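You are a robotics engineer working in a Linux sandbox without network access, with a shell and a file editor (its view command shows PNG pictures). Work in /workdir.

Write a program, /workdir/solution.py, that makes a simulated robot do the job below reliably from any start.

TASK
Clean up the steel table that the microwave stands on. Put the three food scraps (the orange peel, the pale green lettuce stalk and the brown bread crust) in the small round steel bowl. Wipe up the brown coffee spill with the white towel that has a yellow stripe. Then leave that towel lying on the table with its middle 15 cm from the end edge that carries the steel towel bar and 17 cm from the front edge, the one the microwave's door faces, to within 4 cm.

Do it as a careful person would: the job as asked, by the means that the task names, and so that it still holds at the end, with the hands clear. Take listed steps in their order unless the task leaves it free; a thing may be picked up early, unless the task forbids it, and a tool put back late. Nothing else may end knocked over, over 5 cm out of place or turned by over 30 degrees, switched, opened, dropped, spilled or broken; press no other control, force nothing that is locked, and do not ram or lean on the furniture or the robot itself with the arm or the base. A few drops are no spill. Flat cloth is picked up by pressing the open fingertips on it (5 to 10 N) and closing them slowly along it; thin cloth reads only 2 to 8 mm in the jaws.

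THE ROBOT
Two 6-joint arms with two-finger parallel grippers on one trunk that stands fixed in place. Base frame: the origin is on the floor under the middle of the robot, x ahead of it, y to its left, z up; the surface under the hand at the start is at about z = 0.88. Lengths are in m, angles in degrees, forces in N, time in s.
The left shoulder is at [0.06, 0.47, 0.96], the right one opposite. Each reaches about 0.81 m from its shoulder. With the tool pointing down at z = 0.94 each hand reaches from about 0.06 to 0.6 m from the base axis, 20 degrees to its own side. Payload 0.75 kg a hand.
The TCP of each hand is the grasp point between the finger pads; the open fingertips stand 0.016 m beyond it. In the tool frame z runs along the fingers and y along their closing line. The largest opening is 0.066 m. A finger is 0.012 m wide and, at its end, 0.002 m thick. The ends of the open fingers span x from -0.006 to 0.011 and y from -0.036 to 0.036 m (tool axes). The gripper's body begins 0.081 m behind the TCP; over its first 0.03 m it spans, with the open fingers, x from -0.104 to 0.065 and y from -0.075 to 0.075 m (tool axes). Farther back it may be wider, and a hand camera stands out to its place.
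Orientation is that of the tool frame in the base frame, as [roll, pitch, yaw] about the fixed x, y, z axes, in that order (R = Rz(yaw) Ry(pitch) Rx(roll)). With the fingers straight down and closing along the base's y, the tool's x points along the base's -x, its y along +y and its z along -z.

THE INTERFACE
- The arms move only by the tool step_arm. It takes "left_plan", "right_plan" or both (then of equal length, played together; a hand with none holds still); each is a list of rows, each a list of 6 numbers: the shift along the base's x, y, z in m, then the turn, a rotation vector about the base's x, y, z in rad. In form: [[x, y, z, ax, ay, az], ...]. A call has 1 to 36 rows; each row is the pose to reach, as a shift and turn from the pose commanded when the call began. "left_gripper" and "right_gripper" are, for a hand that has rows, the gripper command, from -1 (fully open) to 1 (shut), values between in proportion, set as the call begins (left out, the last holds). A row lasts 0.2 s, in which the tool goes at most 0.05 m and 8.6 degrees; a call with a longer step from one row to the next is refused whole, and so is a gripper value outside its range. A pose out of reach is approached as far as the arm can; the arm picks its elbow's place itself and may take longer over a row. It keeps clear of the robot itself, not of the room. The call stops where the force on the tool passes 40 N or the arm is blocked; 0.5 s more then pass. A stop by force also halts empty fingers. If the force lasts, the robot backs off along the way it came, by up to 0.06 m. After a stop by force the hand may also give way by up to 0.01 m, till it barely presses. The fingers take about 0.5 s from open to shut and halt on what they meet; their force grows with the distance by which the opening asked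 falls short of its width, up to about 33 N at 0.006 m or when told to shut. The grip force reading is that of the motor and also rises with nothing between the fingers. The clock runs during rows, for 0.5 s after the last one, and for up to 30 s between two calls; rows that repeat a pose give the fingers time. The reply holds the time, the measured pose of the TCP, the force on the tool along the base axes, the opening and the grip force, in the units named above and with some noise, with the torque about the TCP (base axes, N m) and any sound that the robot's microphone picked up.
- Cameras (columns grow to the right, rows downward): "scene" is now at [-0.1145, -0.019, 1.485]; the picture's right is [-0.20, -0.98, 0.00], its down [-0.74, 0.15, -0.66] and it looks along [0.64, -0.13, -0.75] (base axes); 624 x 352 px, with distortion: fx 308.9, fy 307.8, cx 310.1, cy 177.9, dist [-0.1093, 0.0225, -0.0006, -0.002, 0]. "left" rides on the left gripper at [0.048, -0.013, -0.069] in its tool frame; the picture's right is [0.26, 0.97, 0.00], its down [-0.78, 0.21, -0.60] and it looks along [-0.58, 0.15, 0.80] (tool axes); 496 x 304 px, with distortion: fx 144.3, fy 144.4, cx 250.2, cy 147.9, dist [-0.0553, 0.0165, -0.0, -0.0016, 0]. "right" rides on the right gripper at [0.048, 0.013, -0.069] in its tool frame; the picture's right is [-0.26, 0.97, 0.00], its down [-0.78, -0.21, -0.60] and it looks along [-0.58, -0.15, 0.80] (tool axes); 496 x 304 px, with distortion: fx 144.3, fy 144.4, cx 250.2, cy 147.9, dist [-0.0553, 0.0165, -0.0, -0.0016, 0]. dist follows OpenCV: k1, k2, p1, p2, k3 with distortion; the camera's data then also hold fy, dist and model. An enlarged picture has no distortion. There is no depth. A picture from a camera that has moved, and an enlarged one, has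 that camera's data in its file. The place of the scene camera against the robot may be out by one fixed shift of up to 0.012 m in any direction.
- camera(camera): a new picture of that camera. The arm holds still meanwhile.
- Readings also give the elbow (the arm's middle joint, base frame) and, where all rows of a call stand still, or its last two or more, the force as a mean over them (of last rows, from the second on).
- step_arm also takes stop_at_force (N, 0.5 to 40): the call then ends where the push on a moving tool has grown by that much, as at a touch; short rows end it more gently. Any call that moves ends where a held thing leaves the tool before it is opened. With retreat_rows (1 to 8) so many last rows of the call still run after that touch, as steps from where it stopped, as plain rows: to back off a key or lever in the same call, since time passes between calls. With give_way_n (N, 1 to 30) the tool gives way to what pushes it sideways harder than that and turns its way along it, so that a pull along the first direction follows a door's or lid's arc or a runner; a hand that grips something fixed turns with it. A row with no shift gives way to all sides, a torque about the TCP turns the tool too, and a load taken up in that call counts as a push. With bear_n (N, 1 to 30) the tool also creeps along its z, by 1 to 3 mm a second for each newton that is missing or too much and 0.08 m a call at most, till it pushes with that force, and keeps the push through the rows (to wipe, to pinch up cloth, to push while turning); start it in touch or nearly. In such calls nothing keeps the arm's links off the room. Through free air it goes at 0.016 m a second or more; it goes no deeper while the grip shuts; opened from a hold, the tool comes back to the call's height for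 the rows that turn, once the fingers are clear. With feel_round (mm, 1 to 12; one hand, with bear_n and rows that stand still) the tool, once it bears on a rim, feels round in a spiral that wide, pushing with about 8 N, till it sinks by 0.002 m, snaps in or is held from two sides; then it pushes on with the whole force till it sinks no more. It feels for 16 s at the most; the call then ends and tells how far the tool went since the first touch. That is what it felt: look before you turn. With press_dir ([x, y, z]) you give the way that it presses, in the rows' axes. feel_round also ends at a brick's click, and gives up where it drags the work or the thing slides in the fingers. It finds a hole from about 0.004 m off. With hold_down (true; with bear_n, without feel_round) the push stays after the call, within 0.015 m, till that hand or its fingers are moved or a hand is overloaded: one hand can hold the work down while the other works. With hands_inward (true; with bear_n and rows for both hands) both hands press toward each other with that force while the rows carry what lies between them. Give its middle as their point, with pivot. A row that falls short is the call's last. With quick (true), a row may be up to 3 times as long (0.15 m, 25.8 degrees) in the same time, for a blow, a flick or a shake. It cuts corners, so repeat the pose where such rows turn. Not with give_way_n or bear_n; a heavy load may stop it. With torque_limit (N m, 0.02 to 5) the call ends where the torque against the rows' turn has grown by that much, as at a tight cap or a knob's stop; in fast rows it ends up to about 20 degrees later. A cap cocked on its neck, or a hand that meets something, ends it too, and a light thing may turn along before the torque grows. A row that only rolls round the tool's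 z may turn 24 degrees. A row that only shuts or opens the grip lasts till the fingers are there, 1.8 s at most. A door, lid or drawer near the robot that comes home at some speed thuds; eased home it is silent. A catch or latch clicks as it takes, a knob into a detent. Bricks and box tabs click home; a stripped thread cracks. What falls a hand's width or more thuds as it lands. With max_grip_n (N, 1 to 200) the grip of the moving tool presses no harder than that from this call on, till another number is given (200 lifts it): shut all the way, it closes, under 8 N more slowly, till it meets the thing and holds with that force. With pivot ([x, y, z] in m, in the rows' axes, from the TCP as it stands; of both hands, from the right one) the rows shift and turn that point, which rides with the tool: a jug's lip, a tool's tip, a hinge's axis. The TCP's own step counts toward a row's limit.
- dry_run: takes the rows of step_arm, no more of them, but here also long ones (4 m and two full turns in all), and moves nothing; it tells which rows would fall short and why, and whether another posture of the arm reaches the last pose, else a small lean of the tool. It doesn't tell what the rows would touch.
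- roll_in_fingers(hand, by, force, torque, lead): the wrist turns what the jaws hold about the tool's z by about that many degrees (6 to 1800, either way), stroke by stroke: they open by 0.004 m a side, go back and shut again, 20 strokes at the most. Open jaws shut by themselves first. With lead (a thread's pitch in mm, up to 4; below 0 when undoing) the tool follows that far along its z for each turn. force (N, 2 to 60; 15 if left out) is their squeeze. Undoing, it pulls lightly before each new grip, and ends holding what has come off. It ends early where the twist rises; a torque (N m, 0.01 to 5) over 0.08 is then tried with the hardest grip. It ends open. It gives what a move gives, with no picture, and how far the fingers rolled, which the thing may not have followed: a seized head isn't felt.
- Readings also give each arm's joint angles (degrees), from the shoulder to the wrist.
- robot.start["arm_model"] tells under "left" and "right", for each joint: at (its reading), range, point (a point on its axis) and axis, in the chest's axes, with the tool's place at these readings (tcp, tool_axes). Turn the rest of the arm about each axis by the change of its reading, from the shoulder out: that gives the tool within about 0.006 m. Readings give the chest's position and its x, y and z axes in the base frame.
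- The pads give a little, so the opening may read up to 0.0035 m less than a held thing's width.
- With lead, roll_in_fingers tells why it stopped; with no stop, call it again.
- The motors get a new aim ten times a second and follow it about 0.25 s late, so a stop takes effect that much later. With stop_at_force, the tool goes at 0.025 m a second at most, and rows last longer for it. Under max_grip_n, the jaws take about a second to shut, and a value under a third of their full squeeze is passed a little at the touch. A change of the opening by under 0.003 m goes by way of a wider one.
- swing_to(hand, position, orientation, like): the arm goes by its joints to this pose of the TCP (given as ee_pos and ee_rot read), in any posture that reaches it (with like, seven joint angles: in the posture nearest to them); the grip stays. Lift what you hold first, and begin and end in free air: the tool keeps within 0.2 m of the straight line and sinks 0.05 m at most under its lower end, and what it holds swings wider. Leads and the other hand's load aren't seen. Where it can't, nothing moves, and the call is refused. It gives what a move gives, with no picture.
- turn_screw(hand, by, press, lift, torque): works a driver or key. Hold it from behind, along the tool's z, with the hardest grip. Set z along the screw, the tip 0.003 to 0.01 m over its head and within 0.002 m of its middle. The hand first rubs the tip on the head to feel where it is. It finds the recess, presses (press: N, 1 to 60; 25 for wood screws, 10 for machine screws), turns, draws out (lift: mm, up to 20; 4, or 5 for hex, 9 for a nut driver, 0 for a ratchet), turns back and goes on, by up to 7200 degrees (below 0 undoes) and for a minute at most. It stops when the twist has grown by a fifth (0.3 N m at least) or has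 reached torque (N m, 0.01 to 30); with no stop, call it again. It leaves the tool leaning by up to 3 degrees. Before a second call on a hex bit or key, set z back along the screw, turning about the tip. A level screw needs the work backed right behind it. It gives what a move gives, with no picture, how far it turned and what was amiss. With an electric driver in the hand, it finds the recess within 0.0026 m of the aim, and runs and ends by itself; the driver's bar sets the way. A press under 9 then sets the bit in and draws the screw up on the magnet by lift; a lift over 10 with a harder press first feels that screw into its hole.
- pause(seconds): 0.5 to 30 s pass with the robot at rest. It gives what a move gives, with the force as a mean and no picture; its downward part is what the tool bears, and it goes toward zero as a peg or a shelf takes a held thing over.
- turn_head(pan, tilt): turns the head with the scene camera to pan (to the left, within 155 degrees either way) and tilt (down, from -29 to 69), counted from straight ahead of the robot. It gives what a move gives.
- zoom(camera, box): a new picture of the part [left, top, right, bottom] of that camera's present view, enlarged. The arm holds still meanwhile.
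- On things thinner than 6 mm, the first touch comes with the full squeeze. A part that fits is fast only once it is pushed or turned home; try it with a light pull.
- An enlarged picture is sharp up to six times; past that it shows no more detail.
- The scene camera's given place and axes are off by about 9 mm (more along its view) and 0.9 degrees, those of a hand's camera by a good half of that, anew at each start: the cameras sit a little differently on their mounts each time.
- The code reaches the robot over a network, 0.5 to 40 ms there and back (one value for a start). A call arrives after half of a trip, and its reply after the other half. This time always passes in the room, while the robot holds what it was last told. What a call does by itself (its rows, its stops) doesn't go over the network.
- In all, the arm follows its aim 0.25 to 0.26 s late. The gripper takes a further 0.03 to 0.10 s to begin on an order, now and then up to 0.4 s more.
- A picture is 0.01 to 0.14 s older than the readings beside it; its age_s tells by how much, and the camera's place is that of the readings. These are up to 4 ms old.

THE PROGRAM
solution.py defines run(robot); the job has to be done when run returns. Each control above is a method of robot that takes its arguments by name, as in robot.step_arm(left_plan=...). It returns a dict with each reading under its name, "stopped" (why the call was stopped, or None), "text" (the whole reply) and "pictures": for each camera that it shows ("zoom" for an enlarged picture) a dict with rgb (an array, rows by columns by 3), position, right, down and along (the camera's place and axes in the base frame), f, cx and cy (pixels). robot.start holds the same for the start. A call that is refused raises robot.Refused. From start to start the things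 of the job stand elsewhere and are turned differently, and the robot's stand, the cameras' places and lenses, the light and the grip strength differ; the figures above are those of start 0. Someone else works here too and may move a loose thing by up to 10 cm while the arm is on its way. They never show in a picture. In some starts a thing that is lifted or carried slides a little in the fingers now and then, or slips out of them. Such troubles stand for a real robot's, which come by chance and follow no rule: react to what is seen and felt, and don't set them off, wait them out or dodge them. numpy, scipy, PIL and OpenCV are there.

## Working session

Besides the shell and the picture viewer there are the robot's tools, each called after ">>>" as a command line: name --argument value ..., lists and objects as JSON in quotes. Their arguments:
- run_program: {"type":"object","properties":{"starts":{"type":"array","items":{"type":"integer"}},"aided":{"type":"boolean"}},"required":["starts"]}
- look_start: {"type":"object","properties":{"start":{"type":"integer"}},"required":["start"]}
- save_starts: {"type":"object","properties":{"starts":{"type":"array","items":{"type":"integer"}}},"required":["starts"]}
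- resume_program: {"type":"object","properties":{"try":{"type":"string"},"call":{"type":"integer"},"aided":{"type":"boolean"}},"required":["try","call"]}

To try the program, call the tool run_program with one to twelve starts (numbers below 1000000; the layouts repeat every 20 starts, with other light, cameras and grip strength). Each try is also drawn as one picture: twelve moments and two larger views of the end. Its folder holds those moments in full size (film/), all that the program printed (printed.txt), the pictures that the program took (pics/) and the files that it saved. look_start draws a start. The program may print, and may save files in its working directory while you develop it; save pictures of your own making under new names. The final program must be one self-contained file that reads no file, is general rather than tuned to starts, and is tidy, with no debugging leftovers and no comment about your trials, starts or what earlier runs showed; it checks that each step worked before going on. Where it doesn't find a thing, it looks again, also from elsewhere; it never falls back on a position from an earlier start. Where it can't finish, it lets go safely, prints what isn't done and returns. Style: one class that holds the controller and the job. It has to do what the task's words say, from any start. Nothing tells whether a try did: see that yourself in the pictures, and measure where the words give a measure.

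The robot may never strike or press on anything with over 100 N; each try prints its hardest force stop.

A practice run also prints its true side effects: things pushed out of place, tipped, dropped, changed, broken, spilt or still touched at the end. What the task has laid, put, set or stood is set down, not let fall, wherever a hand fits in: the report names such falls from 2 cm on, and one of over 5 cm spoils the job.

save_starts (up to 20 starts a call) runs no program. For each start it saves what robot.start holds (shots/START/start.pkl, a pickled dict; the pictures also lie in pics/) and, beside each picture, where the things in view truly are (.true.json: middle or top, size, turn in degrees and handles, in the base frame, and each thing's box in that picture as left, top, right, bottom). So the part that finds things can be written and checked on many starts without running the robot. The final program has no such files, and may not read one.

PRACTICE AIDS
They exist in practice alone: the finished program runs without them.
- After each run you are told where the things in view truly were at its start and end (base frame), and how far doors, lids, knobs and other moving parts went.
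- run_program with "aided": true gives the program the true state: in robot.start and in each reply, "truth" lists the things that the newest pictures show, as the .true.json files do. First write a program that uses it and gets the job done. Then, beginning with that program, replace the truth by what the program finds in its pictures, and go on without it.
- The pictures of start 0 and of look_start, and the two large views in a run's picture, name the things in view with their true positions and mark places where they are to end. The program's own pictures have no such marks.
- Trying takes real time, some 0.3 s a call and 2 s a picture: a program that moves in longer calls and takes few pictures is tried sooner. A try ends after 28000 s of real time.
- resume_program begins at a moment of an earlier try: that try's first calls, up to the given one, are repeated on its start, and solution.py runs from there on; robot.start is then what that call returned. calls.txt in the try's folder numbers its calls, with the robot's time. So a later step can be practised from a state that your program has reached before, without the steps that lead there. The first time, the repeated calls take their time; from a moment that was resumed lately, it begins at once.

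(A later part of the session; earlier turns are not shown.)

>>> run_program --starts '[500,501,502,503,504,505,506,507,508,509,510,511]' --aided true

```text
start 500: the program ran to its end; ended at 418 s after 262 calls; force stops 0; side effects: none; picture: runs/030_start500/film.png
truly, at the start (base frame, m): orange peel middle [0.47, -0.028, 0.887], turned 31.0 degrees; soup bowl middle [0.718, 0.151, 0.906], turned 8.0 degrees; lettuce stalk middle [0.639, -0.181, 0.888], turned -2.0 degrees; bread crust middle [0.602, -0.088, 0.889], turned -134.0 degrees; yellow-striped bar towel middle [0.425, -0.208, 0.884], its own corners [[0.415, -0.094, 0.881], [0.409, -0.098, 0.883], [0.414, -0.102, 0.884], [0.42, -0.104, 0.885]], 26% lying open
truly, at the end (base frame, m): orange peel middle [0.68, 0.147, 0.901], turned 72.0 degrees; soup bowl middle [0.71, 0.137, 0.906], turned 12.0 degrees; lettuce stalk middle [0.725, 0.127, 0.901], turned 160.0 degrees; bread crust middle [0.694, 0.121, 0.917], turned -15.0 degrees; yellow-striped bar towel middle [0.488, -0.22, 0.884], its own corners [[0.499, -0.109, 0.881], [0.492, -0.112, 0.883], [0.498, -0.117, 0.884], [0.497, -0.115, 0.886]], 27% lying open; microwave table top [0.833, -0.182, 0.88], turned -135.0 degrees
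truly, parts that move: microwave time dial turns from 0 (shut) to 330 (open) degrees: 0 at the start, 0 to 0 on the way, 0 at the end; microwave start button slides from 0 (shut) to 2 (open) mm: -0 at the start, -0 to -0 on the way, -0 at the end; microwave stop button slides from 0 (shut) to 2 (open) mm: -0 at the start, -0 to -0 on the way, -0 at the end; microwave door turns from 0 (shut) to 100 (open) degrees: 0 at the start, 0 to 0 on the way, 0 at the end; microwave turntable turns from 0 (shut) to 90 (open) degrees: 0 at the start, 0 to 0 on the way, 0 at the end
Done: putting the scraps in the bowl.
Done: leaving the bowl in its place.
Done: wiping up the spill.
Done: laying the towel in its place.
real 1305 sim 418.2 calls 262

start 501: the program ran to its end; ended at 329 s after 206 calls; force stops 0; side effects: none; picture: runs/030_start501/film.png
truly, at the start (base frame, m): orange peel middle [0.31, -0.163, 0.887], turned -118.0 degrees; soup bowl middle [0.454, 0.02, 0.906], turned -65.0 degrees; lettuce stalk middle [0.316, -0.281, 0.888], turned -100.0 degrees; bread crust middle [0.47, -0.127, 0.889], turned -97.0 degrees; yellow-striped bar towel middle [0.348, -0.397, 0.884], its own corners [[0.26, -0.323, 0.881], [0.259, -0.33, 0.883], [0.265, -0.33, 0.884], [0.27, -0.326, 0.885]], 26% lying open; oil bottle lid middle [0.43, 0.53, 1.083], turned -90.0 degrees; hot sauce bottle lid middle [0.5, 0.43, 1.083], turned -90.0 degrees; oil bottle middle [0.43, 0.53, 0.984], turned -90.0 degrees; hot sauce bottle middle [0.5, 0.43, 0.984], turned -90.0 degrees; dip cup middle [0.37, 0.7, 0.898], turned -90.0 degrees; microwave time dial middle [0.563, -0.139, 1.037], turned to 0.0 degrees (shut 0.0, open 330.0); microwave start button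 middle [0.572, -0.161, 0.929], slid to -0.0 (shut 0.0, open 0.002); microwave stop button middle [0.572, -0.117, 0.929], slid to -0.0 (shut 0.0, open 0.002); dip cup middle [0.37, 0.8, 0.898], turned -90.0 degrees; microwave door middle [0.588, 0.106, 1.031], turned to 0.0 degrees (shut 0.0, open 100.0)
truly, at the end (base frame, m): orange peel middle [0.463, 0.031, 0.909], turned -137.0 degrees; soup bowl middle [0.447, 0.017, 0.906], turned -67.0 degrees; lettuce stalk middle [0.42, 0.03, 0.906], turned -131.0 degrees; bread crust middle [0.439, 0.007, 0.898], turned -41.0 degrees; yellow-striped bar towel middle [0.395, -0.357, 0.885], its own corners [[0.314, -0.278, 0.881], [0.313, -0.282, 0.882], [0.318, -0.281, 0.884], [0.322, -0.279, 0.885]], 26% lying open; oil bottle lid middle [0.43, 0.53, 1.083], turned -90.0 degrees; dip cup middle [0.37, 0.7, 0.898], turned -90.0 degrees; oil bottle middle [0.43, 0.53, 0.984], turned -90.0 degrees; dip cup middle [0.37, 0.9, 0.898], turned -90.0 degrees
truly, parts that move: microwave time dial turns from 0 (shut) to 330 (open) degrees: 0 at the start, 0 to 0 on the way, 0 at the end; microwave start button slides from 0 (shut) to 2 (open) mm: -0 at the start, -0 to -0 on the way, -0 at the end; microwave stop button slides from 0 (shut) to 2 (open) mm: -0 at the start, -0 to -0 on the way, -0 at the end; microwave door turns from 0 (shut) to 100 (open) degrees: 0 at the start, 0 to 0 on the way, 0 at the end; microwave turntable turns from 0 (shut) to 90 (open) degrees: 0 at the start, 0 to 0 on the way, 0 at the end
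Done: putting the scraps in the bowl.
Done: leaving the bowl in its place.
Done: wiping up the spill.
Done: laying the towel in its place.
real 989 sim 328.4 calls 206

start 502: the program ran to its end; ended at 408 s after 249 calls; force stops 0; side effects: none; picture: runs/030_start502/film.png
truly, at the start (base frame, m): orange peel middle [0.319, -0.229, 0.887], turned 33.0 degrees; soup bowl middle [0.287, 0.044, 0.906], turned 95.0 degrees; lettuce stalk middle [0.451, -0.113, 0.888], turned 46.0 degrees; bread crust middle [0.454, -0.224, 0.889], turned -178.0 degrees; yellow-striped bar towel middle [0.348, -0.397, 0.884], its own corners [[0.26, -0.323, 0.881], [0.259, -0.33, 0.883], [0.265, -0.33, 0.884], [0.271, -0.326, 0.885]], 26% lying open; oil bottle lid middle [0.43, 0.53, 1.083], turned -90.0 degrees; hot sauce bottle lid middle [0.5, 0.43, 1.083], turned -90.0 degrees; oil bottle middle [0.43, 0.53, 0.984], turned -90.0 degrees; hot sauce bottle middle [0.5, 0.43, 0.984], turned -90.0 degrees; dip cup middle [0.37, 0.7, 0.898], turned -90.0 degrees; dip cup middle [0.37, 0.8, 0.898], turned -90.0 degrees; microwave time dial middle [0.563, -0.138, 1.037], turned to 0.0 degrees (shut 0.0, open 330.0)
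truly, at the end (base frame, m): orange peel middle [0.279, 0.038, 0.915], turned -2.0 degrees; soup bowl middle [0.286, 0.05, 0.906], turned 90.0 degrees; lettuce stalk middle [0.282, 0.034, 0.9], turned 63.0 degrees; bread crust middle [0.287, 0.082, 0.912], turned -91.0 degrees; yellow-striped bar towel middle [0.396, -0.35, 0.884], its own corners [[0.323, -0.257, 0.881], [0.322, -0.262, 0.882], [0.326, -0.266, 0.884], [0.323, -0.303, 0.886]], 27% lying open; oil bottle lid middle [0.43, 0.53, 1.083], turned -90.0 degrees; dip cup middle [0.37, 0.7, 0.898], turned -90.0 degrees; dip cup middle [0.37, 0.8, 0.898], turned -90.0 degrees; oil bottle middle [0.43, 0.53, 0.984], turned -90.0 degrees; dip cup middle [0.37, 0.9, 0.898], turned -90.0 degrees
truly, parts that move: microwave time dial turns from 0 (shut) to 330 (open) degrees: 0 at the start, 0 to 0 on the way, 0 at the end; microwave start button slides from 0 (shut) to 2 (open) mm: -0 at the start, -0 to -0 on the way, -0 at the end; microwave stop button slides from 0 (shut) to 2 (open) mm: -0 at the start, -0 to -0 on the way, -0 at the end; microwave door turns from 0 (shut) to 100 (open) degrees: 0 at the start, 0 to 0 on the way, 0 at the end; microwave turntable turns from 0 (shut) to 90 (open) degrees: 0 at the start, 0 to 0 on the way, 0 at the end
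Done: putting the scraps in the bowl.
Done: leaving the bowl in its place.
Done: wiping up the spill.
Done: laying the towel in its place.
real 1330 sim 407.6 calls 249

start 503: the program ran to its end; ended at 354 s after 215 calls; force stops 0; side effects: none; picture: runs/030_start503/film.png
truly, at the start (base frame, m): orange peel middle [0.439, -0.126, 0.887], turned -43.0 degrees; soup bowl middle [0.573, -0.065, 0.906], turned 69.0 degrees; lettuce stalk middle [0.534, -0.252, 0.888], turned -2.0 degrees; bread crust middle [0.692, -0.272, 0.889], turned 61.0 degrees; yellow-striped bar towel middle [0.39, -0.314, 0.884], its own corners [[0.38, -0.2, 0.881], [0.374, -0.204, 0.883], [0.379, -0.208, 0.884], [0.385, -0.21, 0.885]], 26% lying open; microwave time dial middle [0.724, -0.284, 1.037], turned to 0.0 degrees (shut 0.0, open 330.0)
truly, at the end (base frame, m): orange peel middle [0.598, -0.072, 0.901], turned 54.0 degrees; soup bowl middle [0.574, -0.067, 0.906], turned 72.0 degrees; lettuce stalk middle [0.567, -0.063, 0.895], turned 53.0 degrees; bread crust middle [0.56, -0.079, 0.912], turned 158.0 degrees; yellow-striped bar towel middle [0.45, -0.323, 0.884], its own corners [[0.44, -0.207, 0.881], [0.434, -0.211, 0.882], [0.441, -0.227, 0.884], [0.443, -0.222, 0.886]], 29% lying open
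truly, parts that move: microwave time dial turns from 0 (shut) to 330 (open) degrees: 0 at the start, 0 to 0 on the way, 0 at the end; microwave start button slides from 0 (shut) to 2 (open) mm: -0 at the start, -0 to -0 on the way, -0 at the end; microwave stop button slides from 0 (shut) to 2 (open) mm: -0 at the start, -0 to -0 on the way, -0 at the end; microwave door turns from 0 (shut) to 100 (open) degrees: 0 at the start, 0 to 0 on the way, 0 at the end; microwave turntable turns from 0 (shut) to 90 (open) degrees: 0 at the start, 0 to 0 on the way, 0 at the end
Looking again, because a scrap is no longer where it was.
Looking again, because a scrap is no longer where it was.
Done: putting the scraps in the bowl.
Done: leaving the bowl in its place.
Done: wiping up the spill.
Done: laying the towel in its place.
real 1101 sim 354.3 calls 215

start 504: the program ran to its end; ended at 335 s after 204 calls; force stops 0; side effects: none; picture: runs/030_start504/film.png
truly, at the start (base frame, m): orange peel middle [0.347, -0.177, 0.887], turned 82.0 degrees; soup bowl middle [0.42, 0.23, 0.906], turned -176.0 degrees; lettuce stalk middle [0.414, 0.069, 0.888], turned -132.0 degrees; bread crust middle [0.502, -0.074, 0.889], turned -49.0 degrees; yellow-striped bar towel middle [0.398, -0.347, 0.884], its own corners [[0.31, -0.273, 0.881], [0.309, -0.28, 0.883], [0.315, -0.28, 0.884], [0.32, -0.276, 0.885]], 26% lying open; microwave table top [0.668, -0.04, 0.88], turned -90.0 degrees; microwave time dial middle [0.613, -0.089, 1.037], turned to 0.0 degrees (shut 0.0, open 330.0); microwave door middle [0.638, 0.156, 1.031], turned to 0.0 degrees (shut 0.0, open 100.0); microwave stop button middle [0.622, -0.067, 0.929], slid to -0.0 (shut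 0.0, open 0.002); microwave start button middle [0.622, -0.111, 0.929], slid to -0.0 (shut 0.0, open 0.002)
truly, at the end (base frame, m): orange peel middle [0.403, 0.209, 0.908], turned 147.0 degrees; soup bowl middle [0.42, 0.23, 0.906], turned -175.0 degrees; lettuce stalk middle [0.417, 0.223, 0.895], turned -22.0 degrees; bread crust middle [0.421, 0.257, 0.903], turned -112.0 degrees; yellow-striped bar towel middle [0.446, -0.308, 0.885], its own corners [[0.369, -0.226, 0.881], [0.369, -0.23, 0.883], [0.375, -0.229, 0.884], [0.38, -0.226, 0.885]], 26% lying open; oil bottle lid middle [0.48, 0.58, 1.083], turned -90.0 degrees; dip cup middle [0.42, 0.75, 0.898], turned -90.0 degrees; oil bottle middle [0.48, 0.58, 0.984], turned -90.0 degrees
truly, parts that move: microwave time dial turns from 0 (shut) to 330 (open) degrees: 0 at the start, 0 to 0 on the way, 0 at the end; microwave door turns from 0 (shut) to 100 (open) degrees: 0 at the start, 0 to 0 on the way, 0 at the end; microwave stop button slides from 0 (shut) to 2 (open) mm: -0 at the start, -0 to -0 on the way, -0 at the end; microwave start button slides from 0 (shut) to 2 (open) mm: -0 at the start, -0 to -0 on the way, -0 at the end; microwave turntable turns from 0 (shut) to 90 (open) degrees: 0 at the start, 0 to 0 on the way, 0 at the end
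Done: putting the scraps in the bowl.
Done: leaving the bowl in its place.
Done: wiping up the spill.
Done: laying the towel in its place.
real 1126 sim 334.7 calls 204

start 505: the program ran to its end; ended at 482 s after 305 calls; force stops 0; side effects: none; picture: runs/030_start505/film.png
truly, at the start (base frame, m): orange peel middle [0.426, -0.004, 0.887], turned 21.0 degrees; soup bowl middle [0.701, 0.136, 0.906], turned -47.0 degrees; lettuce stalk middle [0.568, -0.173, 0.888], turned -171.0 degrees; bread crust middle [0.66, -0.054, 0.889], turned -20.0 degrees; yellow-striped bar towel middle [0.39, -0.173, 0.884], its own corners [[0.38, -0.058, 0.881], [0.374, -0.063, 0.883], [0.379, -0.067, 0.884], [0.385, -0.068, 0.885]], 26% lying open
truly, at the end (base frame, m): orange peel middle [0.681, 0.144, 0.898], turned -15.0 degrees; soup bowl middle [0.693, 0.136, 0.906], turned -41.0 degrees; lettuce stalk middle [0.69, 0.11, 0.901], turned -14.0 degrees; bread crust middle [0.687, 0.133, 0.917], turned 150.0 degrees; yellow-striped bar towel middle [0.438, -0.17, 0.884], its own corners [[0.433, -0.06, 0.881], [0.428, -0.069, 0.883], [0.448, -0.072, 0.884], [0.444, -0.068, 0.886]], 27% lying open; microwave table top [0.798, -0.147, 0.88], turned -135.0 degrees
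truly, parts that move: microwave time dial turns from 0 (shut) to 330 (open) degrees: 0 at the start, 0 to 0 on the way, 0 at the end; microwave start button slides from 0 (shut) to 2 (open) mm: -0 at the start, -0 to -0 on the way, -0 at the end; microwave stop button slides from 0 (shut) to 2 (open) mm: -0 at the start, -0 to -0 on the way, -0 at the end; microwave door turns from 0 (shut) to 100 (open) degrees: 0 at the start, 0 to 0 on the way, 0 at the end; microwave turntable turns from 0 (shut) to 90 (open) degrees: 0 at the start, 0 to 0 on the way, 0 at the end
Looking again, because the fingers closed on nothing.
Done: putting the scraps in the bowl.
Done: leaving the bowl in its place.
Done: wiping up the spill.
Done: laying the towel in its place.
real 1371 sim 482.0 calls 305

start 506: the program ran to its end; ended at 350 s after 224 calls; force stops 0; side effects: none; picture: runs/030_start506/film.png
truly, at the start (base frame, m): orange peel middle [0.267, -0.054, 0.887], turned -14.0 degrees; soup bowl middle [0.396, 0.18, 0.906], turned 167.0 degrees; lettuce stalk middle [0.427, -0.058, 0.888], turned 31.0 degrees; bread crust middle [0.503, 0.041, 0.889], turned 132.0 degrees; yellow-striped bar towel middle [0.348, -0.297, 0.884], its own corners [[0.26, -0.223, 0.881], [0.259, -0.23, 0.883], [0.265, -0.23, 0.884], [0.271, -0.226, 0.885]], 26% lying open; hot sauce bottle lid middle [0.5, 0.53, 1.083], turned -90.0 degrees; oil bottle lid middle [0.43, 0.63, 1.083], turned -90.0 degrees; hot sauce bottle middle [0.5, 0.53, 0.984], turned -90.0 degrees; oil bottle middle [0.43, 0.63, 0.984], turned -90.0 degrees; microwave door middle [0.588, 0.206, 1.031], turned to 0.0 degrees (shut 0.0, open 100.0); microwave time dial middle [0.563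, -0.038, 1.037], turned to 0.0 degrees (shut 0.0, open 330.0); microwave start button middle [0.572, -0.06, 0.929], slid to -0.0 (shut 0.0, open 0.002); dip cup middle [0.37, 0.8, 0.898], turned -90.0 degrees; microwave stop button middle [0.572, -0.016, 0.929], slid to -0.0 (shut 0.0, open 0.002)
truly, at the end (base frame, m): orange peel middle [0.408, 0.163, 0.898], turned -40.0 degrees; soup bowl middle [0.397, 0.174, 0.906], turned 168.0 degrees; lettuce stalk middle [0.388, 0.16, 0.911], turned 56.0 degrees; bread crust middle [0.426, 0.185, 0.913], turned 125.0 degrees; yellow-striped bar towel middle [0.396, -0.248, 0.885], its own corners [[0.323, -0.155, 0.881], [0.318, -0.172, 0.883], [0.324, -0.172, 0.884], [0.326, -0.174, 0.886]], 27% lying open; oil bottle lid middle [0.43, 0.63, 1.083], turned -90.0 degrees; oil bottle middle [0.43, 0.63, 0.984], turned -90.0 degrees; dip cup middle [0.37, 0.8, 0.898], turned -90.0 degrees; dip cup middle [0.37, 0.9, 0.898], turned -90.0 degrees; hot sauce bottle lid middle [0.5, 0.53, 1.083], turned -90.0 degrees; hot sauce bottle middle [0.5, 0.53, 0.984], turned -90.0 degrees
truly, parts that move: microwave door turns from 0 (shut) to 100 (open) degrees: 0 at the start, 0 to 0 on the way, 0 at the end; microwave time dial turns from 0 (shut) to 330 (open) degrees: 0 at the start, 0 to 0 on the way, 0 at the end; microwave start button slides from 0 (shut) to 2 (open) mm: -0 at the start, -0 to -0 on the way, -0 at the end; microwave stop button slides from 0 (shut) to 2 (open) mm: -0 at the start, -0 to -0 on the way, -0 at the end; microwave turntable turns from 0 (shut) to 90 (open) degrees: 0 at the start, 0 to 0 on the way, 0 at the end
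Done: putting the scraps in the bowl.
Done: leaving the bowl in its place.
Done: wiping up the spill.
Done: laying the towel in its place.
real 1048 sim 349.8 calls 224

start 507: the program ran to its end; ended at 420 s after 266 calls; force stops 0; side effects: none; picture: runs/030_start507/film.png
truly, at the start (base frame, m): orange peel middle [0.565, -0.046, 0.887], turned 60.0 degrees; soup bowl middle [0.6, 0.093, 0.906], turned 132.0 degrees; lettuce stalk middle [0.505, -0.126, 0.888], turned -152.0 degrees; bread crust middle [0.552, -0.185, 0.889], turned -103.0 degrees; yellow-striped bar towel middle [0.39, -0.173, 0.884], its own corners [[0.38, -0.058, 0.881], [0.374, -0.063, 0.883], [0.379, -0.067, 0.884], [0.385, -0.068, 0.885]], 26% lying open; microwave table top [0.798, -0.147, 0.88], turned -135.0 degrees; microwave time dial middle [0.724, -0.142, 1.037], turned to 0.0 degrees (shut 0.0, open 330.0)
truly, at the end (base frame, m): orange peel middle [0.588, 0.082, 0.897], turned 47.0 degrees; soup bowl middle [0.596, 0.091, 0.906], turned 128.0 degrees; lettuce stalk middle [0.587, 0.11, 0.909], turned -37.0 degrees; bread crust middle [0.578, 0.071, 0.914], turned -43.0 degrees; yellow-striped bar towel middle [0.452, -0.182, 0.884], its own corners [[0.436, -0.068, 0.881], [0.43, -0.073, 0.882], [0.435, -0.076, 0.884], [0.442, -0.086, 0.886]], 29% lying open
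truly, parts that move: microwave time dial turns from 0 (shut) to 330 (open) degrees: 0 at the start, 0 to 0 on the way, 0 at the end; microwave start button slides from 0 (shut) to 2 (open) mm: -0 at the start, -0 to -0 on the way, -0 at the end; microwave stop button slides from 0 (shut) to 2 (open) mm: -0 at the start, -0 to -0 on the way, -0 at the end; microwave door turns from 0 (shut) to 100 (open) degrees: 0 at the start, 0 to 0 on the way, 0 at the end
Done: putting the scraps in the bowl.
Done: leaving the bowl in its place.
Done: wiping up the spill.
Done: laying the towel in its place.
real 1251 sim 420.2 calls 266

start 508: the program ran to its end; ended at 678 s after 459 calls; force stops 0; side effects: none; picture: runs/030_start508/film.png
truly, at the start (base frame, m): orange peel middle [0.404, -0.235, 0.887], turned -167.0 degrees; soup bowl middle [0.304, -0.04, 0.906], turned -156.0 degrees; lettuce stalk middle [0.309, -0.296, 0.888], turned -7.0 degrees; bread crust middle [0.482, -0.102, 0.889], turned -34.0 degrees; yellow-striped bar towel middle [0.348, -0.397, 0.884], its own corners [[0.26, -0.323, 0.881], [0.259, -0.33, 0.883], [0.265, -0.33, 0.884], [0.271, -0.326, 0.885]], 26% lying open; oil bottle lid middle [0.43, 0.53, 1.083], turned -90.0 degrees; hot sauce bottle lid middle [0.5, 0.43, 1.083], turned -90.0 degrees; oil bottle middle [0.43, 0.53, 0.984], turned -90.0 degrees; hot sauce bottle middle [0.5, 0.43, 0.984], turned -90.0 degrees; dip cup middle [0.37, 0.7, 0.898], turned -90.0 degrees; microwave time dial middle [0.563, -0.138, 1.037], turned to 0.0 degrees (shut 0.0, open 330.0); microwave start button middle [0.572, -0.16, 0.929], slid to -0.0 (shut 0.0, open 0.002); dip cup middle [0.37, 0.8, 0.898], turned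 -90.0 degrees; microwave stop button middle [0.572, -0.116, 0.929], slid to -0.0 (shut 0.0, open 0.002); microwave door middle [0.588, 0.106, 1.031], turned to 0.0 degrees (shut 0.0, open 100.0)
truly, at the end (base frame, m): orange peel middle [0.314, -0.009, 0.901], turned -122.0 degrees; soup bowl middle [0.304, -0.032, 0.906], turned -150.0 degrees; lettuce stalk middle [0.311, -0.025, 0.916], turned 120.0 degrees; bread crust middle [0.287, -0.046, 0.902], turned -33.0 degrees; yellow-striped bar towel middle [0.411, -0.351, 0.886], its own corners [[0.333, -0.262, 0.881], [0.333, -0.265, 0.883], [0.342, -0.265, 0.884], [0.341, -0.356, 0.887]], 26% lying open; microwave table top [0.618, -0.09, 0.88], turned -90.0 degrees; oil bottle lid middle [0.43, 0.53, 1.083], turned -90.0 degrees; dip cup middle [0.37, 0.7, 0.898], turned -90.0 degrees; oil bottle middle [0.43, 0.53, 0.984], turned -90.0 degrees
truly, parts that move: microwave time dial turns from 0 (shut) to 330 (open) degrees: 0 at the start, 0 to 0 on the way, 0 at the end; microwave start button slides from 0 (shut) to 2 (open) mm: -0 at the start, -0 to -0 on the way, -0 at the end; microwave stop button slides from 0 (shut) to 2 (open) mm: -0 at the start, -0 to -0 on the way, -0 at the end; microwave door turns from 0 (shut) to 100 (open) degrees: 0 at the start, 0 to 0 on the way, 0 at the end; microwave turntable turns from 0 (shut) to 90 (open) degrees: 0 at the start, 0 to 0 on the way, 0 at the end
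Done: putting the scraps in the bowl.
Done: leaving the bowl in its place.
Looking again, because the towel is not between the fingers.
Looking again, because the towel is not between the fingers.
Looking again, because the towel is not between the fingers.
Looking again, because the towel is not between the fingers.
Done: wiping up the spill.
Not done: laying the towel in its place, because the towel was not found.
real 1875 sim 677.9 calls 459

start 509: the program ran to its end; ended at 396 s after 247 calls; force stops 0; side effects: none; picture: runs/030_start509/film.png
truly, at the start (base frame, m): orange peel middle [0.301, -0.254, 0.887], turned -169.0 degrees; soup bowl middle [0.406, 0.006, 0.906], turned -128.0 degrees; lettuce stalk middle [0.405, -0.268, 0.888], turned -18.0 degrees; bread crust middle [0.487, -0.193, 0.889], turned -104.0 degrees; yellow-striped bar towel middle [0.348, -0.397, 0.884], its own corners [[0.26, -0.323, 0.881], [0.259, -0.33, 0.883], [0.265, -0.33, 0.884], [0.27, -0.326, 0.885]], 26% lying open; oil bottle lid middle [0.43, 0.53, 1.083], turned -90.0 degrees; hot sauce bottle lid middle [0.5, 0.43, 1.083], turned -90.0 degrees; oil bottle middle [0.43, 0.53, 0.984], turned -90.0 degrees; hot sauce bottle middle [0.5, 0.43, 0.984], turned -90.0 degrees; dip cup middle [0.37, 0.7, 0.898], turned -90.0 degrees; microwave time dial middle [0.563, -0.139, 1.037], turned to 0.0 degrees (shut 0.0, open 330.0); microwave start button middle [0.572, -0.161, 0.929], slid to -0.0 (shut 0.0, open 0.002); microwave stop button middle [0.572, -0.117, 0.929], slid to -0.0 (shut 0.0, open 0.002); dip cup middle [0.37, 0.8, 0.898], turned -90.0 degrees; microwave door middle [0.588, 0.106, 1.031], turned to 0.0 degrees (shut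 0.0, open 100.0)
truly, at the end (base frame, m): orange peel middle [0.405, 0.013, 0.894], turned -128.0 degrees; soup bowl middle [0.408, 0.008, 0.906], turned -128.0 degrees; lettuce stalk middle [0.436, 0.004, 0.907], turned 67.0 degrees; bread crust middle [0.392, -0.001, 0.91], turned -127.0 degrees; yellow-striped bar towel middle [0.395, -0.348, 0.885], its own corners [[0.335, -0.25, 0.881], [0.327, -0.266, 0.883], [0.333, -0.266, 0.884], [0.34, -0.262, 0.885]], 27% lying open; oil bottle lid middle [0.43, 0.53, 1.083], turned -90.0 degrees; dip cup middle [0.37, 0.7, 0.898], turned -90.0 degrees; oil bottle middle [0.43, 0.53, 0.984], turned -90.0 degrees
truly, parts that move: microwave time dial turns from 0 (shut) to 330 (open) degrees: 0 at the start, 0 to 0 on the way, 0 at the end; microwave start button slides from 0 (shut) to 2 (open) mm: -0 at the start, -0 to -0 on the way, -0 at the end; microwave stop button slides from 0 (shut) to 2 (open) mm: -0 at the start, -0 to -0 on the way, -0 at the end; microwave door turns from 0 (shut) to 100 (open) degrees: 0 at the start, 0 to 0 on the way, 0 at the end; microwave turntable turns from 0 (shut) to 90 (open) degrees: 0 at the start, 0 to 0 on the way, 0 at the end
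Looking again, because the fingers closed on nothing.
Done: putting the scraps in the bowl.
Done: leaving the bowl in its place.
Done: wiping up the spill.
Done: laying the towel in its place.
real 1241 sim 395.9 calls 247

start 510: the program ran to its end; ended at 403 s after 237 calls; force stops 11, the hardest at 44 N; side effects: scrap on the floor; scrap was dropped, not set down; bread crust was let fall 116 cm into its place; picture: runs/030_start510/film.png
truly, at the start (base frame, m): orange peel middle [0.456, -0.047, 0.887], turned 62.0 degrees; soup bowl middle [0.68, 0.178, 0.906], turned 100.0 degrees; lettuce stalk middle [0.409, -0.011, 0.888], turned 33.0 degrees; bread crust middle [0.665, -0.175, 0.889], turned -60.0 degrees; yellow-striped bar towel middle [0.39, -0.173, 0.884], its own corners [[0.38, -0.058, 0.881], [0.374, -0.063, 0.883], [0.379, -0.067, 0.884], [0.385, -0.068, 0.885]], 26% lying open; microwave time dial middle [0.724, -0.142, 1.037], turned to 0.0 degrees (shut 0.0, open 330.0)
truly, at the end (base frame, m): orange peel middle [0.654, 0.192, 0.898], turned 66.0 degrees; soup bowl middle [0.672, 0.183, 0.906], turned 102.0 degrees; lettuce stalk middle [0.691, 0.192, 0.909], turned 3.0 degrees; bread crust middle [0.097, -0.586, 0.009], turned -160.0 degrees; yellow-striped bar towel middle [0.443, -0.175, 0.885], its own corners [[0.438, -0.064, 0.881], [0.431, -0.068, 0.883], [0.447, -0.074, 0.884], [0.434, -0.069, 0.884]], 25% lying open
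truly, parts that move: microwave time dial turns from 0 (shut) to 330 (open) degrees: 0 at the start, 0 to 0 on the way, 0 at the end; microwave start button slides from 0 (shut) to 2 (open) mm: -0 at the start, -0 to -0 on the way, -0 at the end; microwave stop button slides from 0 (shut) to 2 (open) mm: -0 at the start, -0 to -0 on the way, -0 at the end; microwave door turns from 0 (shut) to 100 (open) degrees: 0 at the start, 0 to 0 on the way, 0 at the end; microwave turntable turns from 0 (shut) to 90 (open) degrees: 0 at the start, 0 to 0 on the way, 0 at the end
and was stopped (stopped in row 3 (right hand): the force on the tool passed its limit at 40 N (the readings are from after the stop); the commanded pose is now the measured one).
Looking again, because the right hand was stopped (stopped in row 3 (right hand): the force on the tool passed its limit at 40 N (the readings are from after the stop); the commanded pose is now the measured one).
Trying again, because the right hand was stopped (stopped in row 3 (right hand): the force on the tool passed its limit at 40 N (the readings are from after the stop); the commanded pose is now the measured one).
Trying again, because the right hand was stopped (stopped in row 3 (right hand): the force on the tool passed its limit at 40 N (the readings are from after the stop); the commanded pose is now the measured one).
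Not done: putting the scraps in the bowl, because the right hand was stopped (stopped in row 5 (right hand): the force on the tool passed its limit at 40 N (the readings are from after the stop); the commanded pose is now the measured one).
Trying again, because the right hand was stopped (stopped in row 5 (right hand): the force on the tool passed its limit at 40 N (the readings are from after the stop); the commanded pose is now the measured one).
Trying again, because the right hand was stopped (stopped in row 5 (right hand): the force on the tool passed its limit at 44 N (the readings are from after the stop); the commanded pose is now the measured one).
The right hand is not clear, because the right hand was stopped (stopped in row 5 (right hand): the force on the tool passed its limit at 42 N (the readings are from after the stop); the commanded pose is now the measured one).
Done: leaving the bowl in its place.
Trying again, because the right hand was stopped (stopped in row 5 (right hand): the force on the tool passed its limit at 40 N (the readings are from after the stop); the commanded pose is now the measured one).
Trying again, because the right hand was stopped (stopped in row 4 (right hand): the force on the tool passed its limit at 40 N (the readings are from after the stop); the commanded pose is now the measured one).
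The right hand is not clear, because the right hand was stopped (stopped in row 5 (right hand): the force on the tool passed its limit at 40 N (the readings are from after the stop); the commanded pose is now the measured one).
Done: wiping up the spill.
Done: laying the towel in its place.
real 1299 sim 402.9 calls 237

start 511: the program ran to its end; ended at 357 s after 239 calls; force stops 0; side effects: none; picture: runs/030_start511/film.png
truly, at the start (base frame, m): orange peel middle [0.265, 0.458, 0.887], turned 117.0 degrees; soup bowl middle [0.345, 0.6, 0.906], turned -55.0 degrees; lettuce stalk middle [0.48, 0.421, 0.888], turned -69.0 degrees; bread crust middle [0.526, 0.568, 0.889], turned -102.0 degrees; yellow-striped bar towel middle [0.348, 0.303, 0.884], its own corners [[0.26, 0.377, 0.881], [0.259, 0.37, 0.883], [0.265, 0.37, 0.884], [0.271, 0.374, 0.885]], 26% lying open; microwave time dial middle [0.563, 0.561, 1.037], turned to 0.0 degrees (shut 0.0, open 330.0); microwave start button middle [0.572, 0.54, 0.929], slid to -0.0 (shut 0.0, open 0.002); microwave stop button middle [0.572, 0.584, 0.929], slid to -0.0 (shut 0.0, open 0.002)
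truly, at the end (base frame, m): orange peel middle [0.32, 0.59, 0.911], turned -152.0 degrees; soup bowl middle [0.345, 0.602, 0.906], turned -59.0 degrees; lettuce stalk middle [0.36, 0.602, 0.9], turned 21.0 degrees; bread crust middle [0.35, 0.616, 0.925], turned -36.0 degrees; yellow-striped bar towel middle [0.4, 0.348, 0.885], its own corners [[0.321, 0.432, 0.881], [0.319, 0.417, 0.883], [0.325, 0.421, 0.884], [0.33, 0.423, 0.885]], 27% lying open
truly, parts that move: microwave time dial turns from 0 (shut) to 330 (open) degrees: 0 at the start, 0 to 0 on the way, 0 at the end; microwave start button slides from 0 (shut) to 2 (open) mm: -0 at the start, -0 to -0 on the way, -0 at the end; microwave stop button slides from 0 (shut) to 2 (open) mm: -0 at the start, -0 to -0 on the way, -0 at the end; microwave door turns from 0 (shut) to 100 (open) degrees: 0 at the start, 0 to 0 on the way, 0 at the end; microwave turntable turns from 0 (shut) to 90 (open) degrees: 0 at the start, 0 to 0 on the way, 0 at the end
Looking again, because a scrap is no longer where it was.
Done: putting the scraps in the bowl.
Done: leaving the bowl in its place.
Done: wiping up the spill.
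Done: laying the towel in its place.
real 1152 sim 356.9 calls 239
```

```bash
cd /workdir && n=$(grep -n -m1 "STOP stopped in row . (right hand): the force" runs/030_start510/log.txt | cut -d: -f1); grep -m1 locate_table runs/030_start510/log.txt; sed -n "$((n-42)),$((n+26))p" runs/030_start510/log.txt | grep -vE '^   seen|^calibrate|find_|zoom' | sed -E "s/\('orange.*('bread ', [^)]*)\).*/\1/; s/stopped in row (.) \(right hand\): the force.*/\1 F/" | cut -c1-200
```

```text
locate_table [] -> None [[0.228, -0.1732], [0.6915, -0.7224], [0.3713, 0.3463]]
      truth ['bread ', [0.665, -0.175, 0.889], -60.0
survey ['fn'] -> [{'xy': [0.6712, -0.1905], 'turn': 118.1061, 'size': [0.0419, 0.038], 'whole': True}] [{'xy': [0.6823, 0.1707]}, {'xy': [0.3871, -0.1875], 'turn': 133.8597, 'size': [0.18, 0.152]}, [{
plan_room [] -> None 
choose_scrap [] -> [{'xy': [0.6712, -0.1905], 'turn': 118.1061, 'size': [0.0419, 0.038], 'whole': True}, 'right', False] 
switch_to ['right'] -> [0.0, 0.0] 
  #93 t153.9 r n2 d[0. 0. 0.] {'right_gripper': -1.0} [0.1537, -0.6985, 1.1675] [178.6, -2.4, 112.2] F [2.1, -2.1, -0.5] w 0.0659 0.0  
  #94 t160.9 r n32 d[ 422.  476. -144.]  [0.5693, -0.2212, 1.0198] [179.1, 28.4, -154.7] F [-19.0, -8.9, -6.0] w 0.0659 0.1  
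travel ['right', [0.5803, -0.232, 1.02, 24.5548, 30.0]] -> None 
  #95 camera {'camera': 'right'}
      truth ['bread ', [0.665, -0.175, 0.889], -60.0
      truth ['bread ', [0.665, -0.175, 0.889], -60.0
check_scrap ['right', {'xy': [0.6961, -0.1833], 'turn': 120.8617, 'size': [0.0419, 0.038], 'whole': True}] -> None [0.0249, 0.0072]
  #97 t162.8 r n5 d[ 79.  29. -58.]  [0.6474, -0.1957, 0.9587] [178.5, 42.4, -159.6] F [-18.8, -10.0, -1.1] w 0.0659 0.1  
travel ['right', [0.6555, -0.1997, 0.9642, 20.8617, 44.0], {'xy': [0.6961, -0.1833], 'turn': 120.8617, 'size': [0.0419, 0.038], 'whole': True}] -> None 
  #98 camera {'camera': 'right'}
      truth ['bread ', [0.665, -0.175, 0.889], -60.0
      truth ['bread ', [0.665, -0.175, 0.889], -60.0
check_scrap ['right', {'xy': [0.6974, -0.1816], 'turn': 116.5202, 'size': [0.0419, 0.038], 'whole': True}] -> None [0.0262, 0.0089]
  #100 t164.8 r n5 d[ 31.  14. -29.]  [0.6791, -0.179, 0.931] [178.3, 42.3, -159.3] F [-33.1, -14.9, -0.8] w 0.0659 0.1  
  #101 camera {'camera': 'right'}
      truth ['bread ', [0.665, -0.175, 0.889], -60.0
      truth ['bread ', [0.665, -0.175, 0.889], -60.0
check_scrap ['right', {'xy': [0.7019, -0.1843], 'turn': 119.0543, 'size': [0.0419, 0.038], 'whole': True}] -> None [0.0307, 0.0062]
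  #103 t166.2 r n5 d[ 2. -3.  0.] {'bear_n': 3} [0.6793, -0.1791, 0.9311] [177.5, 42.2, -160.1] F [-3.6, -0.5, 2.2] w 0.0659 0.1 STOP 3 F
sink TROUBLE the right hand was stopped (3 F
pick_up TROUBLE the right hand was stopped (3 F
free_hand ['right'] -> None 
  #104 t173.8 r n35 d[-528. -517.  234.]  [0.1555, -0.6963, 1.1775] [177.8, -2.7, 112.5] F [-0.9, 2.8, -10.1] w 0.0659 0.0  
      truth ['bread ', [0.665, -0.175, 0.889], -60.0
      truth ['bread ', [0.665, -0.175, 0.889], -60.0
      truth ['bread ', [0.665, -0.175, 0.889], -60.0
survey ['fn'] -> [{'xy': [0.7019, -0.1843], 'turn': 118.1061, 'size': [0.0419, 0.038], 'whole': True}] [{'xy': [0.713, 0.1769]}, {'xy': [0.4178, -0.1813], 'turn': 133.8676, 'size': [0.18, 0.152]}, [{'
plan_room [] -> None 
choose_scrap [] -> [{'xy': [0.7019, -0.1843], 'turn': 118.1061, 'size': [0.0419, 0.038], 'whole': True}, 'right', False] 
switch_to ['right'] -> [0.0, 0.0] 
  #108 t175.7 r n2 d[0. 0. 0.] {'right_gripper': -1.0} [0.1552, -0.6968, 1.1781] [177.8, -2.5, 112.4] F [0.3, 2.0, -7.2] w 0.0659 0.1  
  #109 t183.2 r n34 d[ 498.  502. -210.]  [0.6464, -0.1958, 0.9631] [-180.0, 46.6, -161.7] F [-18.3, -10.0, -1.9] w 0.0659 0.2  
travel ['right', [0.6536, -0.2019, 0.9639, 18.1061, 48.0], {'xy': [0.7019, -0.1843], 'turn': 118.1061, 'size': [0.0419, 0.038], 'whole': True}] -> None 
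  #110 camera {'camera': 'right'}
      truth ['bread ', [0.665, -0.175, 0.889], -60.0
```

View /workdir/runs/030_start510/film.png

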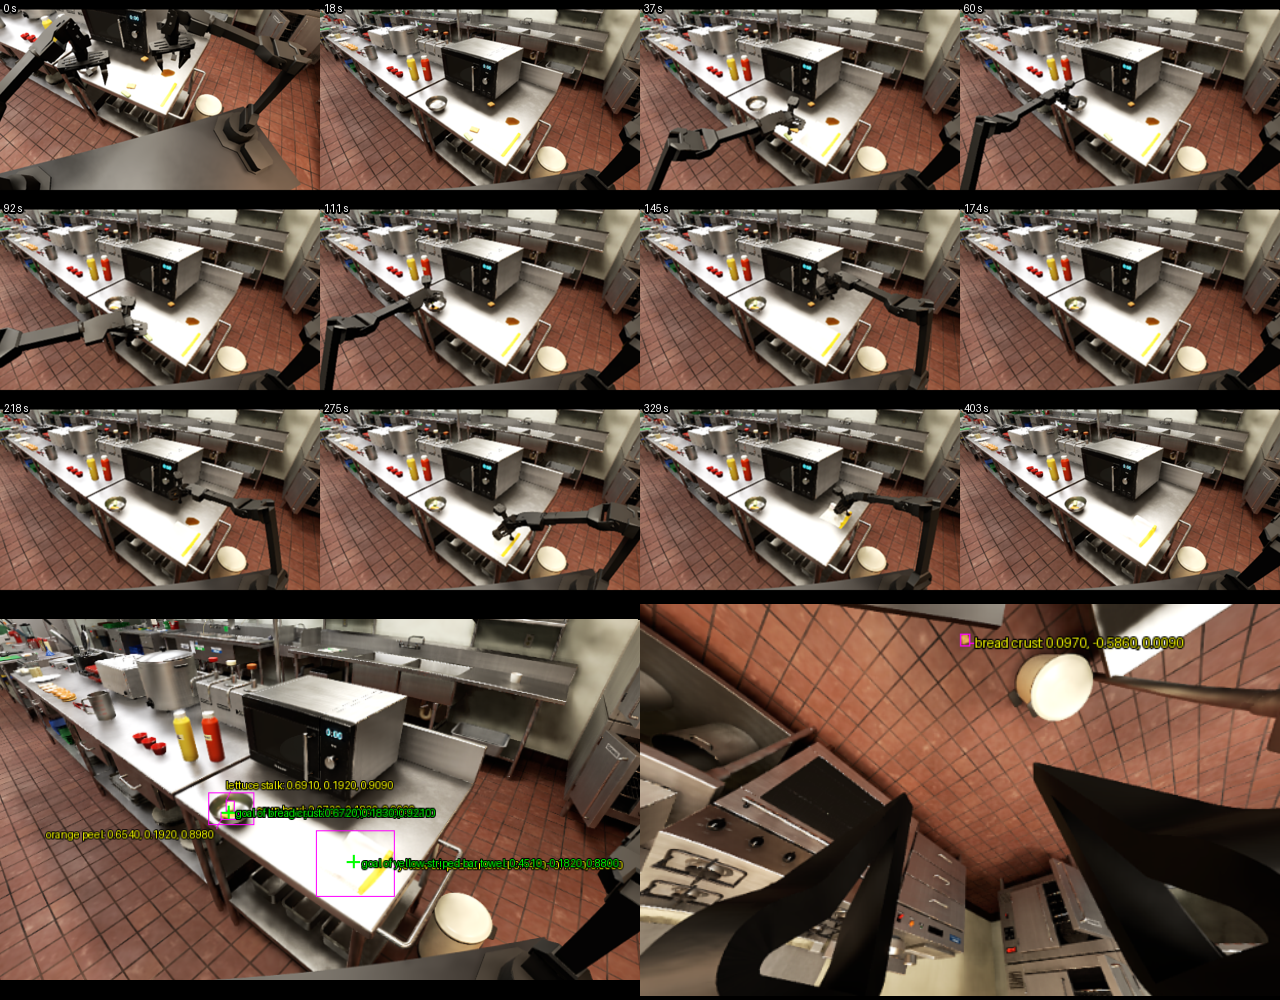

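```bash
cd /workdir && n=$(grep -n -m1 "#110 camera" runs/030_start510/log.txt | cut -d: -f1); sed -n "$((n)),$((n+105))p" runs/030_start510/log.txt | grep -vE '^   seen|find_|zoom|truth|camera' | sed -E "s/stopped in row (.) \(right hand\): the force.*/\1 F/; s/\{'xy.*\}\]//" | cut -c1-175 | head -62; grep -c . runs/030_start510/calls.txt; sed -n 1,4p runs/030_start510/calls.txt
```

```text
calibrate ['right', 'pic', [0.6532, -0.1996, 0.9686, 18.1718, 48.6961]] -> None {'left': [-0.6, -1.9, 0.6, -0.6], 'right': [-0.4, -2.2, -1.9, 1.1]}
check_scrap ['right',  -> None [0.0267, 0.0073]
  #112 t185.3 r n5 d[ 28.  10. -34.]  [0.6762, -0.1843, 0.9285] [179.1, 46.8, -163.6] F [-23.0, -13.3, -1.3] w 0.0659 0.0  
calibrate ['right', 'pic', [0.683, -0.188, 0.934, 17.0102, 48.9038]] -> None {'left': [-0.6, -1.9, 0.6, -0.6], 'right': [-0.4, -2.3, -1.9, 1.1]}
check_scrap ['right',  -> None [0.0267, 0.0073]
  #115 t186.5 r n2 d[ 7. -3.  0.]  [0.6828, -0.1855, 0.9287] [178.6, 46.9, -164.0] F [-24.3, -12.0, -2.0] w 0.0659 0.0  
  #116 t188.0 r n5 d[ 1. -2.  0.] {'bear_n': 3} [0.6863, -0.1861, 0.9201] [178.4, 47.2, -164.0] F [0.5, 1.3, 4.9] w 0.0659 0.1  
  #117 t189.7 r n5 d[-1. -1.  0.] {'bear_n': 3} [0.6859, -0.1874, 0.9069] [178.3, 47.3, -164.0] F [6.0, 2.3, 5.9] w 0.0659 0.1  
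  #118 t191.0 r n4 d[0. 0. 0.] {'bear_n': 3} [0.6851, -0.1878, 0.894] [178.4, 47.2, -163.9] F [0.4, 0.8, 5.2] w 0.0659 0.0  
sink ['right', [0.6917, -0.1926, 0.8989, 16.9311, 48.0]] -> 0.0006 
  #119 t191.8 r n1 d[0. 0. 4.]  [0.685, -0.1878, 0.8935] [178.3, 47.1, -164.0] F [-3.5, -0.8, 2.4] w 0.0659 0.0  
  #120 t194.5 r n6 d[0. 0. 0.] {'max_grip_n': 15, 'right_gripper': 1.0} [0.6845, -0.1877, 0.8931] [178.3, 47.1, -164.0] F [5.6, 3.2, 5.5] w 0.0384 13.7  
  #121 t195.6 r n3 d[ 8.  4. 62.]  [0.6833, -0.1891, 0.8978] [177.2, 44.5, -165.9] F [-28.1, -14.4, -19.3] w 0.0384 13.4  
  #122 t196.9 r n3 d[-1. -0. 20.]  [0.6856, -0.1914, 0.908] [179.2, 43.7, -164.4] F [-16.5, -7.5, -19.1] w 0.0384 13.7  
  #123 t197.8 r n2 d[-1. -0. 10.]  [0.6866, -0.1921, 0.9128] [179.1, 43.2, -164.3] F [-7.1, -3.7, -19.2] w 0.0386 13.2  
  #124 t198.8 r n5 d[-42.  -9.  29.]  [0.684, -0.1917, 0.9223] [179.0, 44.3, -164.0] F [-24.8, -11.2, -2.0] w 0.0384 13.4 STOP 3 F
pick_up TROUBLE the right hand was stopped (3 F
  #125 t199.9 r n5 d[ 5.  3. 87.]  [0.6885, -0.1937, 0.9334] [177.3, 43.9, -166.5] F [13.5, 5.3, 7.2] w 0.0384 13.2 STOP 3 F
free_hand TROUBLE the right hand was stopped (3 F
  #126 t200.8 r n2 d[ 0.  0. 24.]  [0.6873, -0.1943, 0.9386] [177.7, 42.7, -166.2] F [-11.4, -5.8, -7.5] w 0.0384 13.6  
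  #127 t202.0 r n4 d[ 5.  3. 71.]  [0.6919, -0.1958, 0.9606] [177.5, 43.2, -167.2] F [7.6, 3.9, 7.1] w 0.0384 13.6 STOP 3 F
free_hand TROUBLE the right hand was stopped (3 F
  #128 t202.9 r n2 d[ 0.  0. 24.]  [0.689, -0.1956, 0.9683] [177.5, 41.6, -167.1] F [-27.4, -12.3, -11.7] w 0.0384 13.2  
  #129 t204.7 r n6 d[-32.  -0.   6.]  [0.6573, -0.1951, 0.9819] [178.7, 47.9, -164.1] F [-10.8, -5.3, -4.2] w 0.0382 13.0  
  #130 t205.8 r n3 d[ -7.  -5. -36.]  [0.6528, -0.1987, 0.9605] [178.5, 48.0, -163.8] F [8.5, 4.0, 4.6] w 0.0382 12.8  
travel ['right', [0.6597, -0.2023, 0.9639, 16.9311, 48.0]] -> None 
  #131 t207.6 r n5 d[ 37.  14. -26.]  [0.6814, -0.1877, 0.9411] [177.5, 46.8, -165.4] F [9.1, 6.4, 7.7] w 0.0382 13.1 STOP 5 F
set_down TROUBLE the right hand was stopped (5 F
free_hand TROUBLE the right hand was stopped (5 F
free_hand ['left'] -> None 
  #132 t208.9 r n4 d[ 5.  3. 68.]  [0.6853, -0.1903, 0.9627] [177.4, 45.6, -166.2] F [-22.0, -11.9, -16.5] w 0.0384 13.2  
  #133 t209.9 r n2 d[-1. -0. 10.]  [0.6865, -0.1915, 0.9702] [179.0, 45.7, -165.0] F [-24.9, -13.6, -17.4] w 0.0384 13.5  
  #134 t211.3 r n4 d[-38.  -9. -29.]  [0.6515, -0.193, 0.9753] [179.5, 47.5, -161.8] F [23.8, 11.8, -0.7] w 0.0382 12.8  
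  #135 t212.5 r n3 d[  2.  -4. -26.]  [0.6498, -0.1955, 0.9629] [178.6, 48.1, -162.4] F [9.6, 5.4, 0.4] w 0.0382 12.9  
travel ['right', [0.6597, -0.2023, 0.9639, 16.9311, 48.0]] -> None 
  #136 t214.3 r n5 d[ 40.  11. -37.]  [0.6802, -0.1866, 0.941] [177.2, 46.5, -165.2] F [9.0, 5.8, 7.7] w 0.0382 13.0 STOP 5 F
set_down TROUBLE the right hand was stopped (5 F
free_hand TROUBLE the right hand was stopped (5 F
  #137 t215.2 r n2 d[ 0.  0. 24.]  [0.6795, -0.1873, 0.9456] [177.8, 45.5, -164.5] F [-7.2, -3.4, -7.5] w 0.0382 12.8  
  #138 t216.4 r n3 d[ 5.  3. 64.]  [0.6855, -0.1902, 0.9759] [177.2, 45.1, -166.3] F [-21.3, -12.8, -18.9] w 0.0384 13.3  
  #139 t217.8 r n4 d[-37. -10. -34.]  [0.652, -0.1927, 0.9791] [179.4, 48.2, -161.7] F [24.7, 12.2, 0.6] w 0.0382 12.6  
  #140 t218.9 r n3 d[  1.  -4. -31.]  [0.6513, -0.1958, 0.9697] [178.4, 48.7, -162.3] F [10.0, 4.4, 4.0] w 0.0382 12.4  
travel ['right', [0.6597, -0.2023, 0.9639, 16.9311, 48.0]] -> None 
  #141 t220.7 r n5 d[ 39.  11. -43.]  [0.6803, -0.1868, 0.9378] [178.0, 46.5, -164.7] F [8.2, 5.5, 8.5] w 0.0382 13.8 STOP 5 F
set_down TROUBLE the right hand was stopped (5 F
free_hand TROUBLE the right hand was stopped (5 F
  #142 t221.6 r n2 d[ 0.  0. 24.]  [0.6799, -0.1869, 0.9435] [178.7, 45.6, -163.8] F [-7.1, -4.0, -8.7] w 0.0382 13.0  
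  #143 t222.7 r n3 d[ 5.  3. 66.]  [0.6861, -0.1906, 0.9731] [176.9, 44.9, -166.7] F [-24.3, -13.7, -20.2] w 0.0384 13.3  
  #144 t224.1 r n4 d[-38.  -9. -31.]  [0.6516, -0.1928, 0.9809] [180.0, 48.4, -161.0] F [24.2, 11.5, 0.6] w 0.0382 13.3  
  #145 t225.3 r n3 d[  2.  -4. -34.]  [0.6507, -0.1953, 0.9693] [178.0, 49.2, -162.5] F [9.1, 5.3, 4.4] w 0.0382 12.9  
travel ['right', [0.6597, -0.2023, 0.9639, 16.9311, 48.0]] -> None 
  #146 t227.1 r n5 d[ 39.  10. -41.]  [0.6805, -0.1868, 0.9376] [177.9, 46.0, -164.9] F [10.3, 7.0, 8.8] w 0.0382 13.2 STOP 5 F
set_down TROUBLE the right hand was stopped (5 F
free_hand TROUBLE the right hand was stopped (5 F
  #147 t234.5 r n34 d[-529. -509.  228.]  [0.1567, -0.6961, 1.1771] [177.5, -2.1, 113.1] F [1.1, -0.9, -1.8] w 0.0382 12.8  
free_hand ['left'] -> None 
  #148 t242.3 r n36 d[ 444.  477. -179.]  [0.5941, -0.2206, 0.9946] [179.5, 39.1, -162.2] F [-17.2, -8.8, -2.0] w 0.0382 13.3  
  #149 t243.4 r n3 d[ 58.  25. -30.]  [0.6526, -0.1967, 0.9624] [179.8, 46.7, -163.4] F [-19.0, -11.1, -1.9] w 0.0382 12.7  
travel ['right', [0.6597, -0.2023, 0.9639, 16.9311, 48.0]] -> None 
  #150 t245.3 r n5 d[ 32.   9. -33.]  [0.68, -0.1857, 0.9347] [177.5, 46.2, -165.2] F [8.9, 5.4, 7.3] w 0.0382 12.8 STOP 5 F
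set_down TROUBLE the right hand was stopped (5 F
free_hand TROUBLE the right hand was stopped (5 F
237
1 7.8 s step_arm
2 15.1 s step_arm
3 16.1 s turn_head
4 16.2 s camera
```

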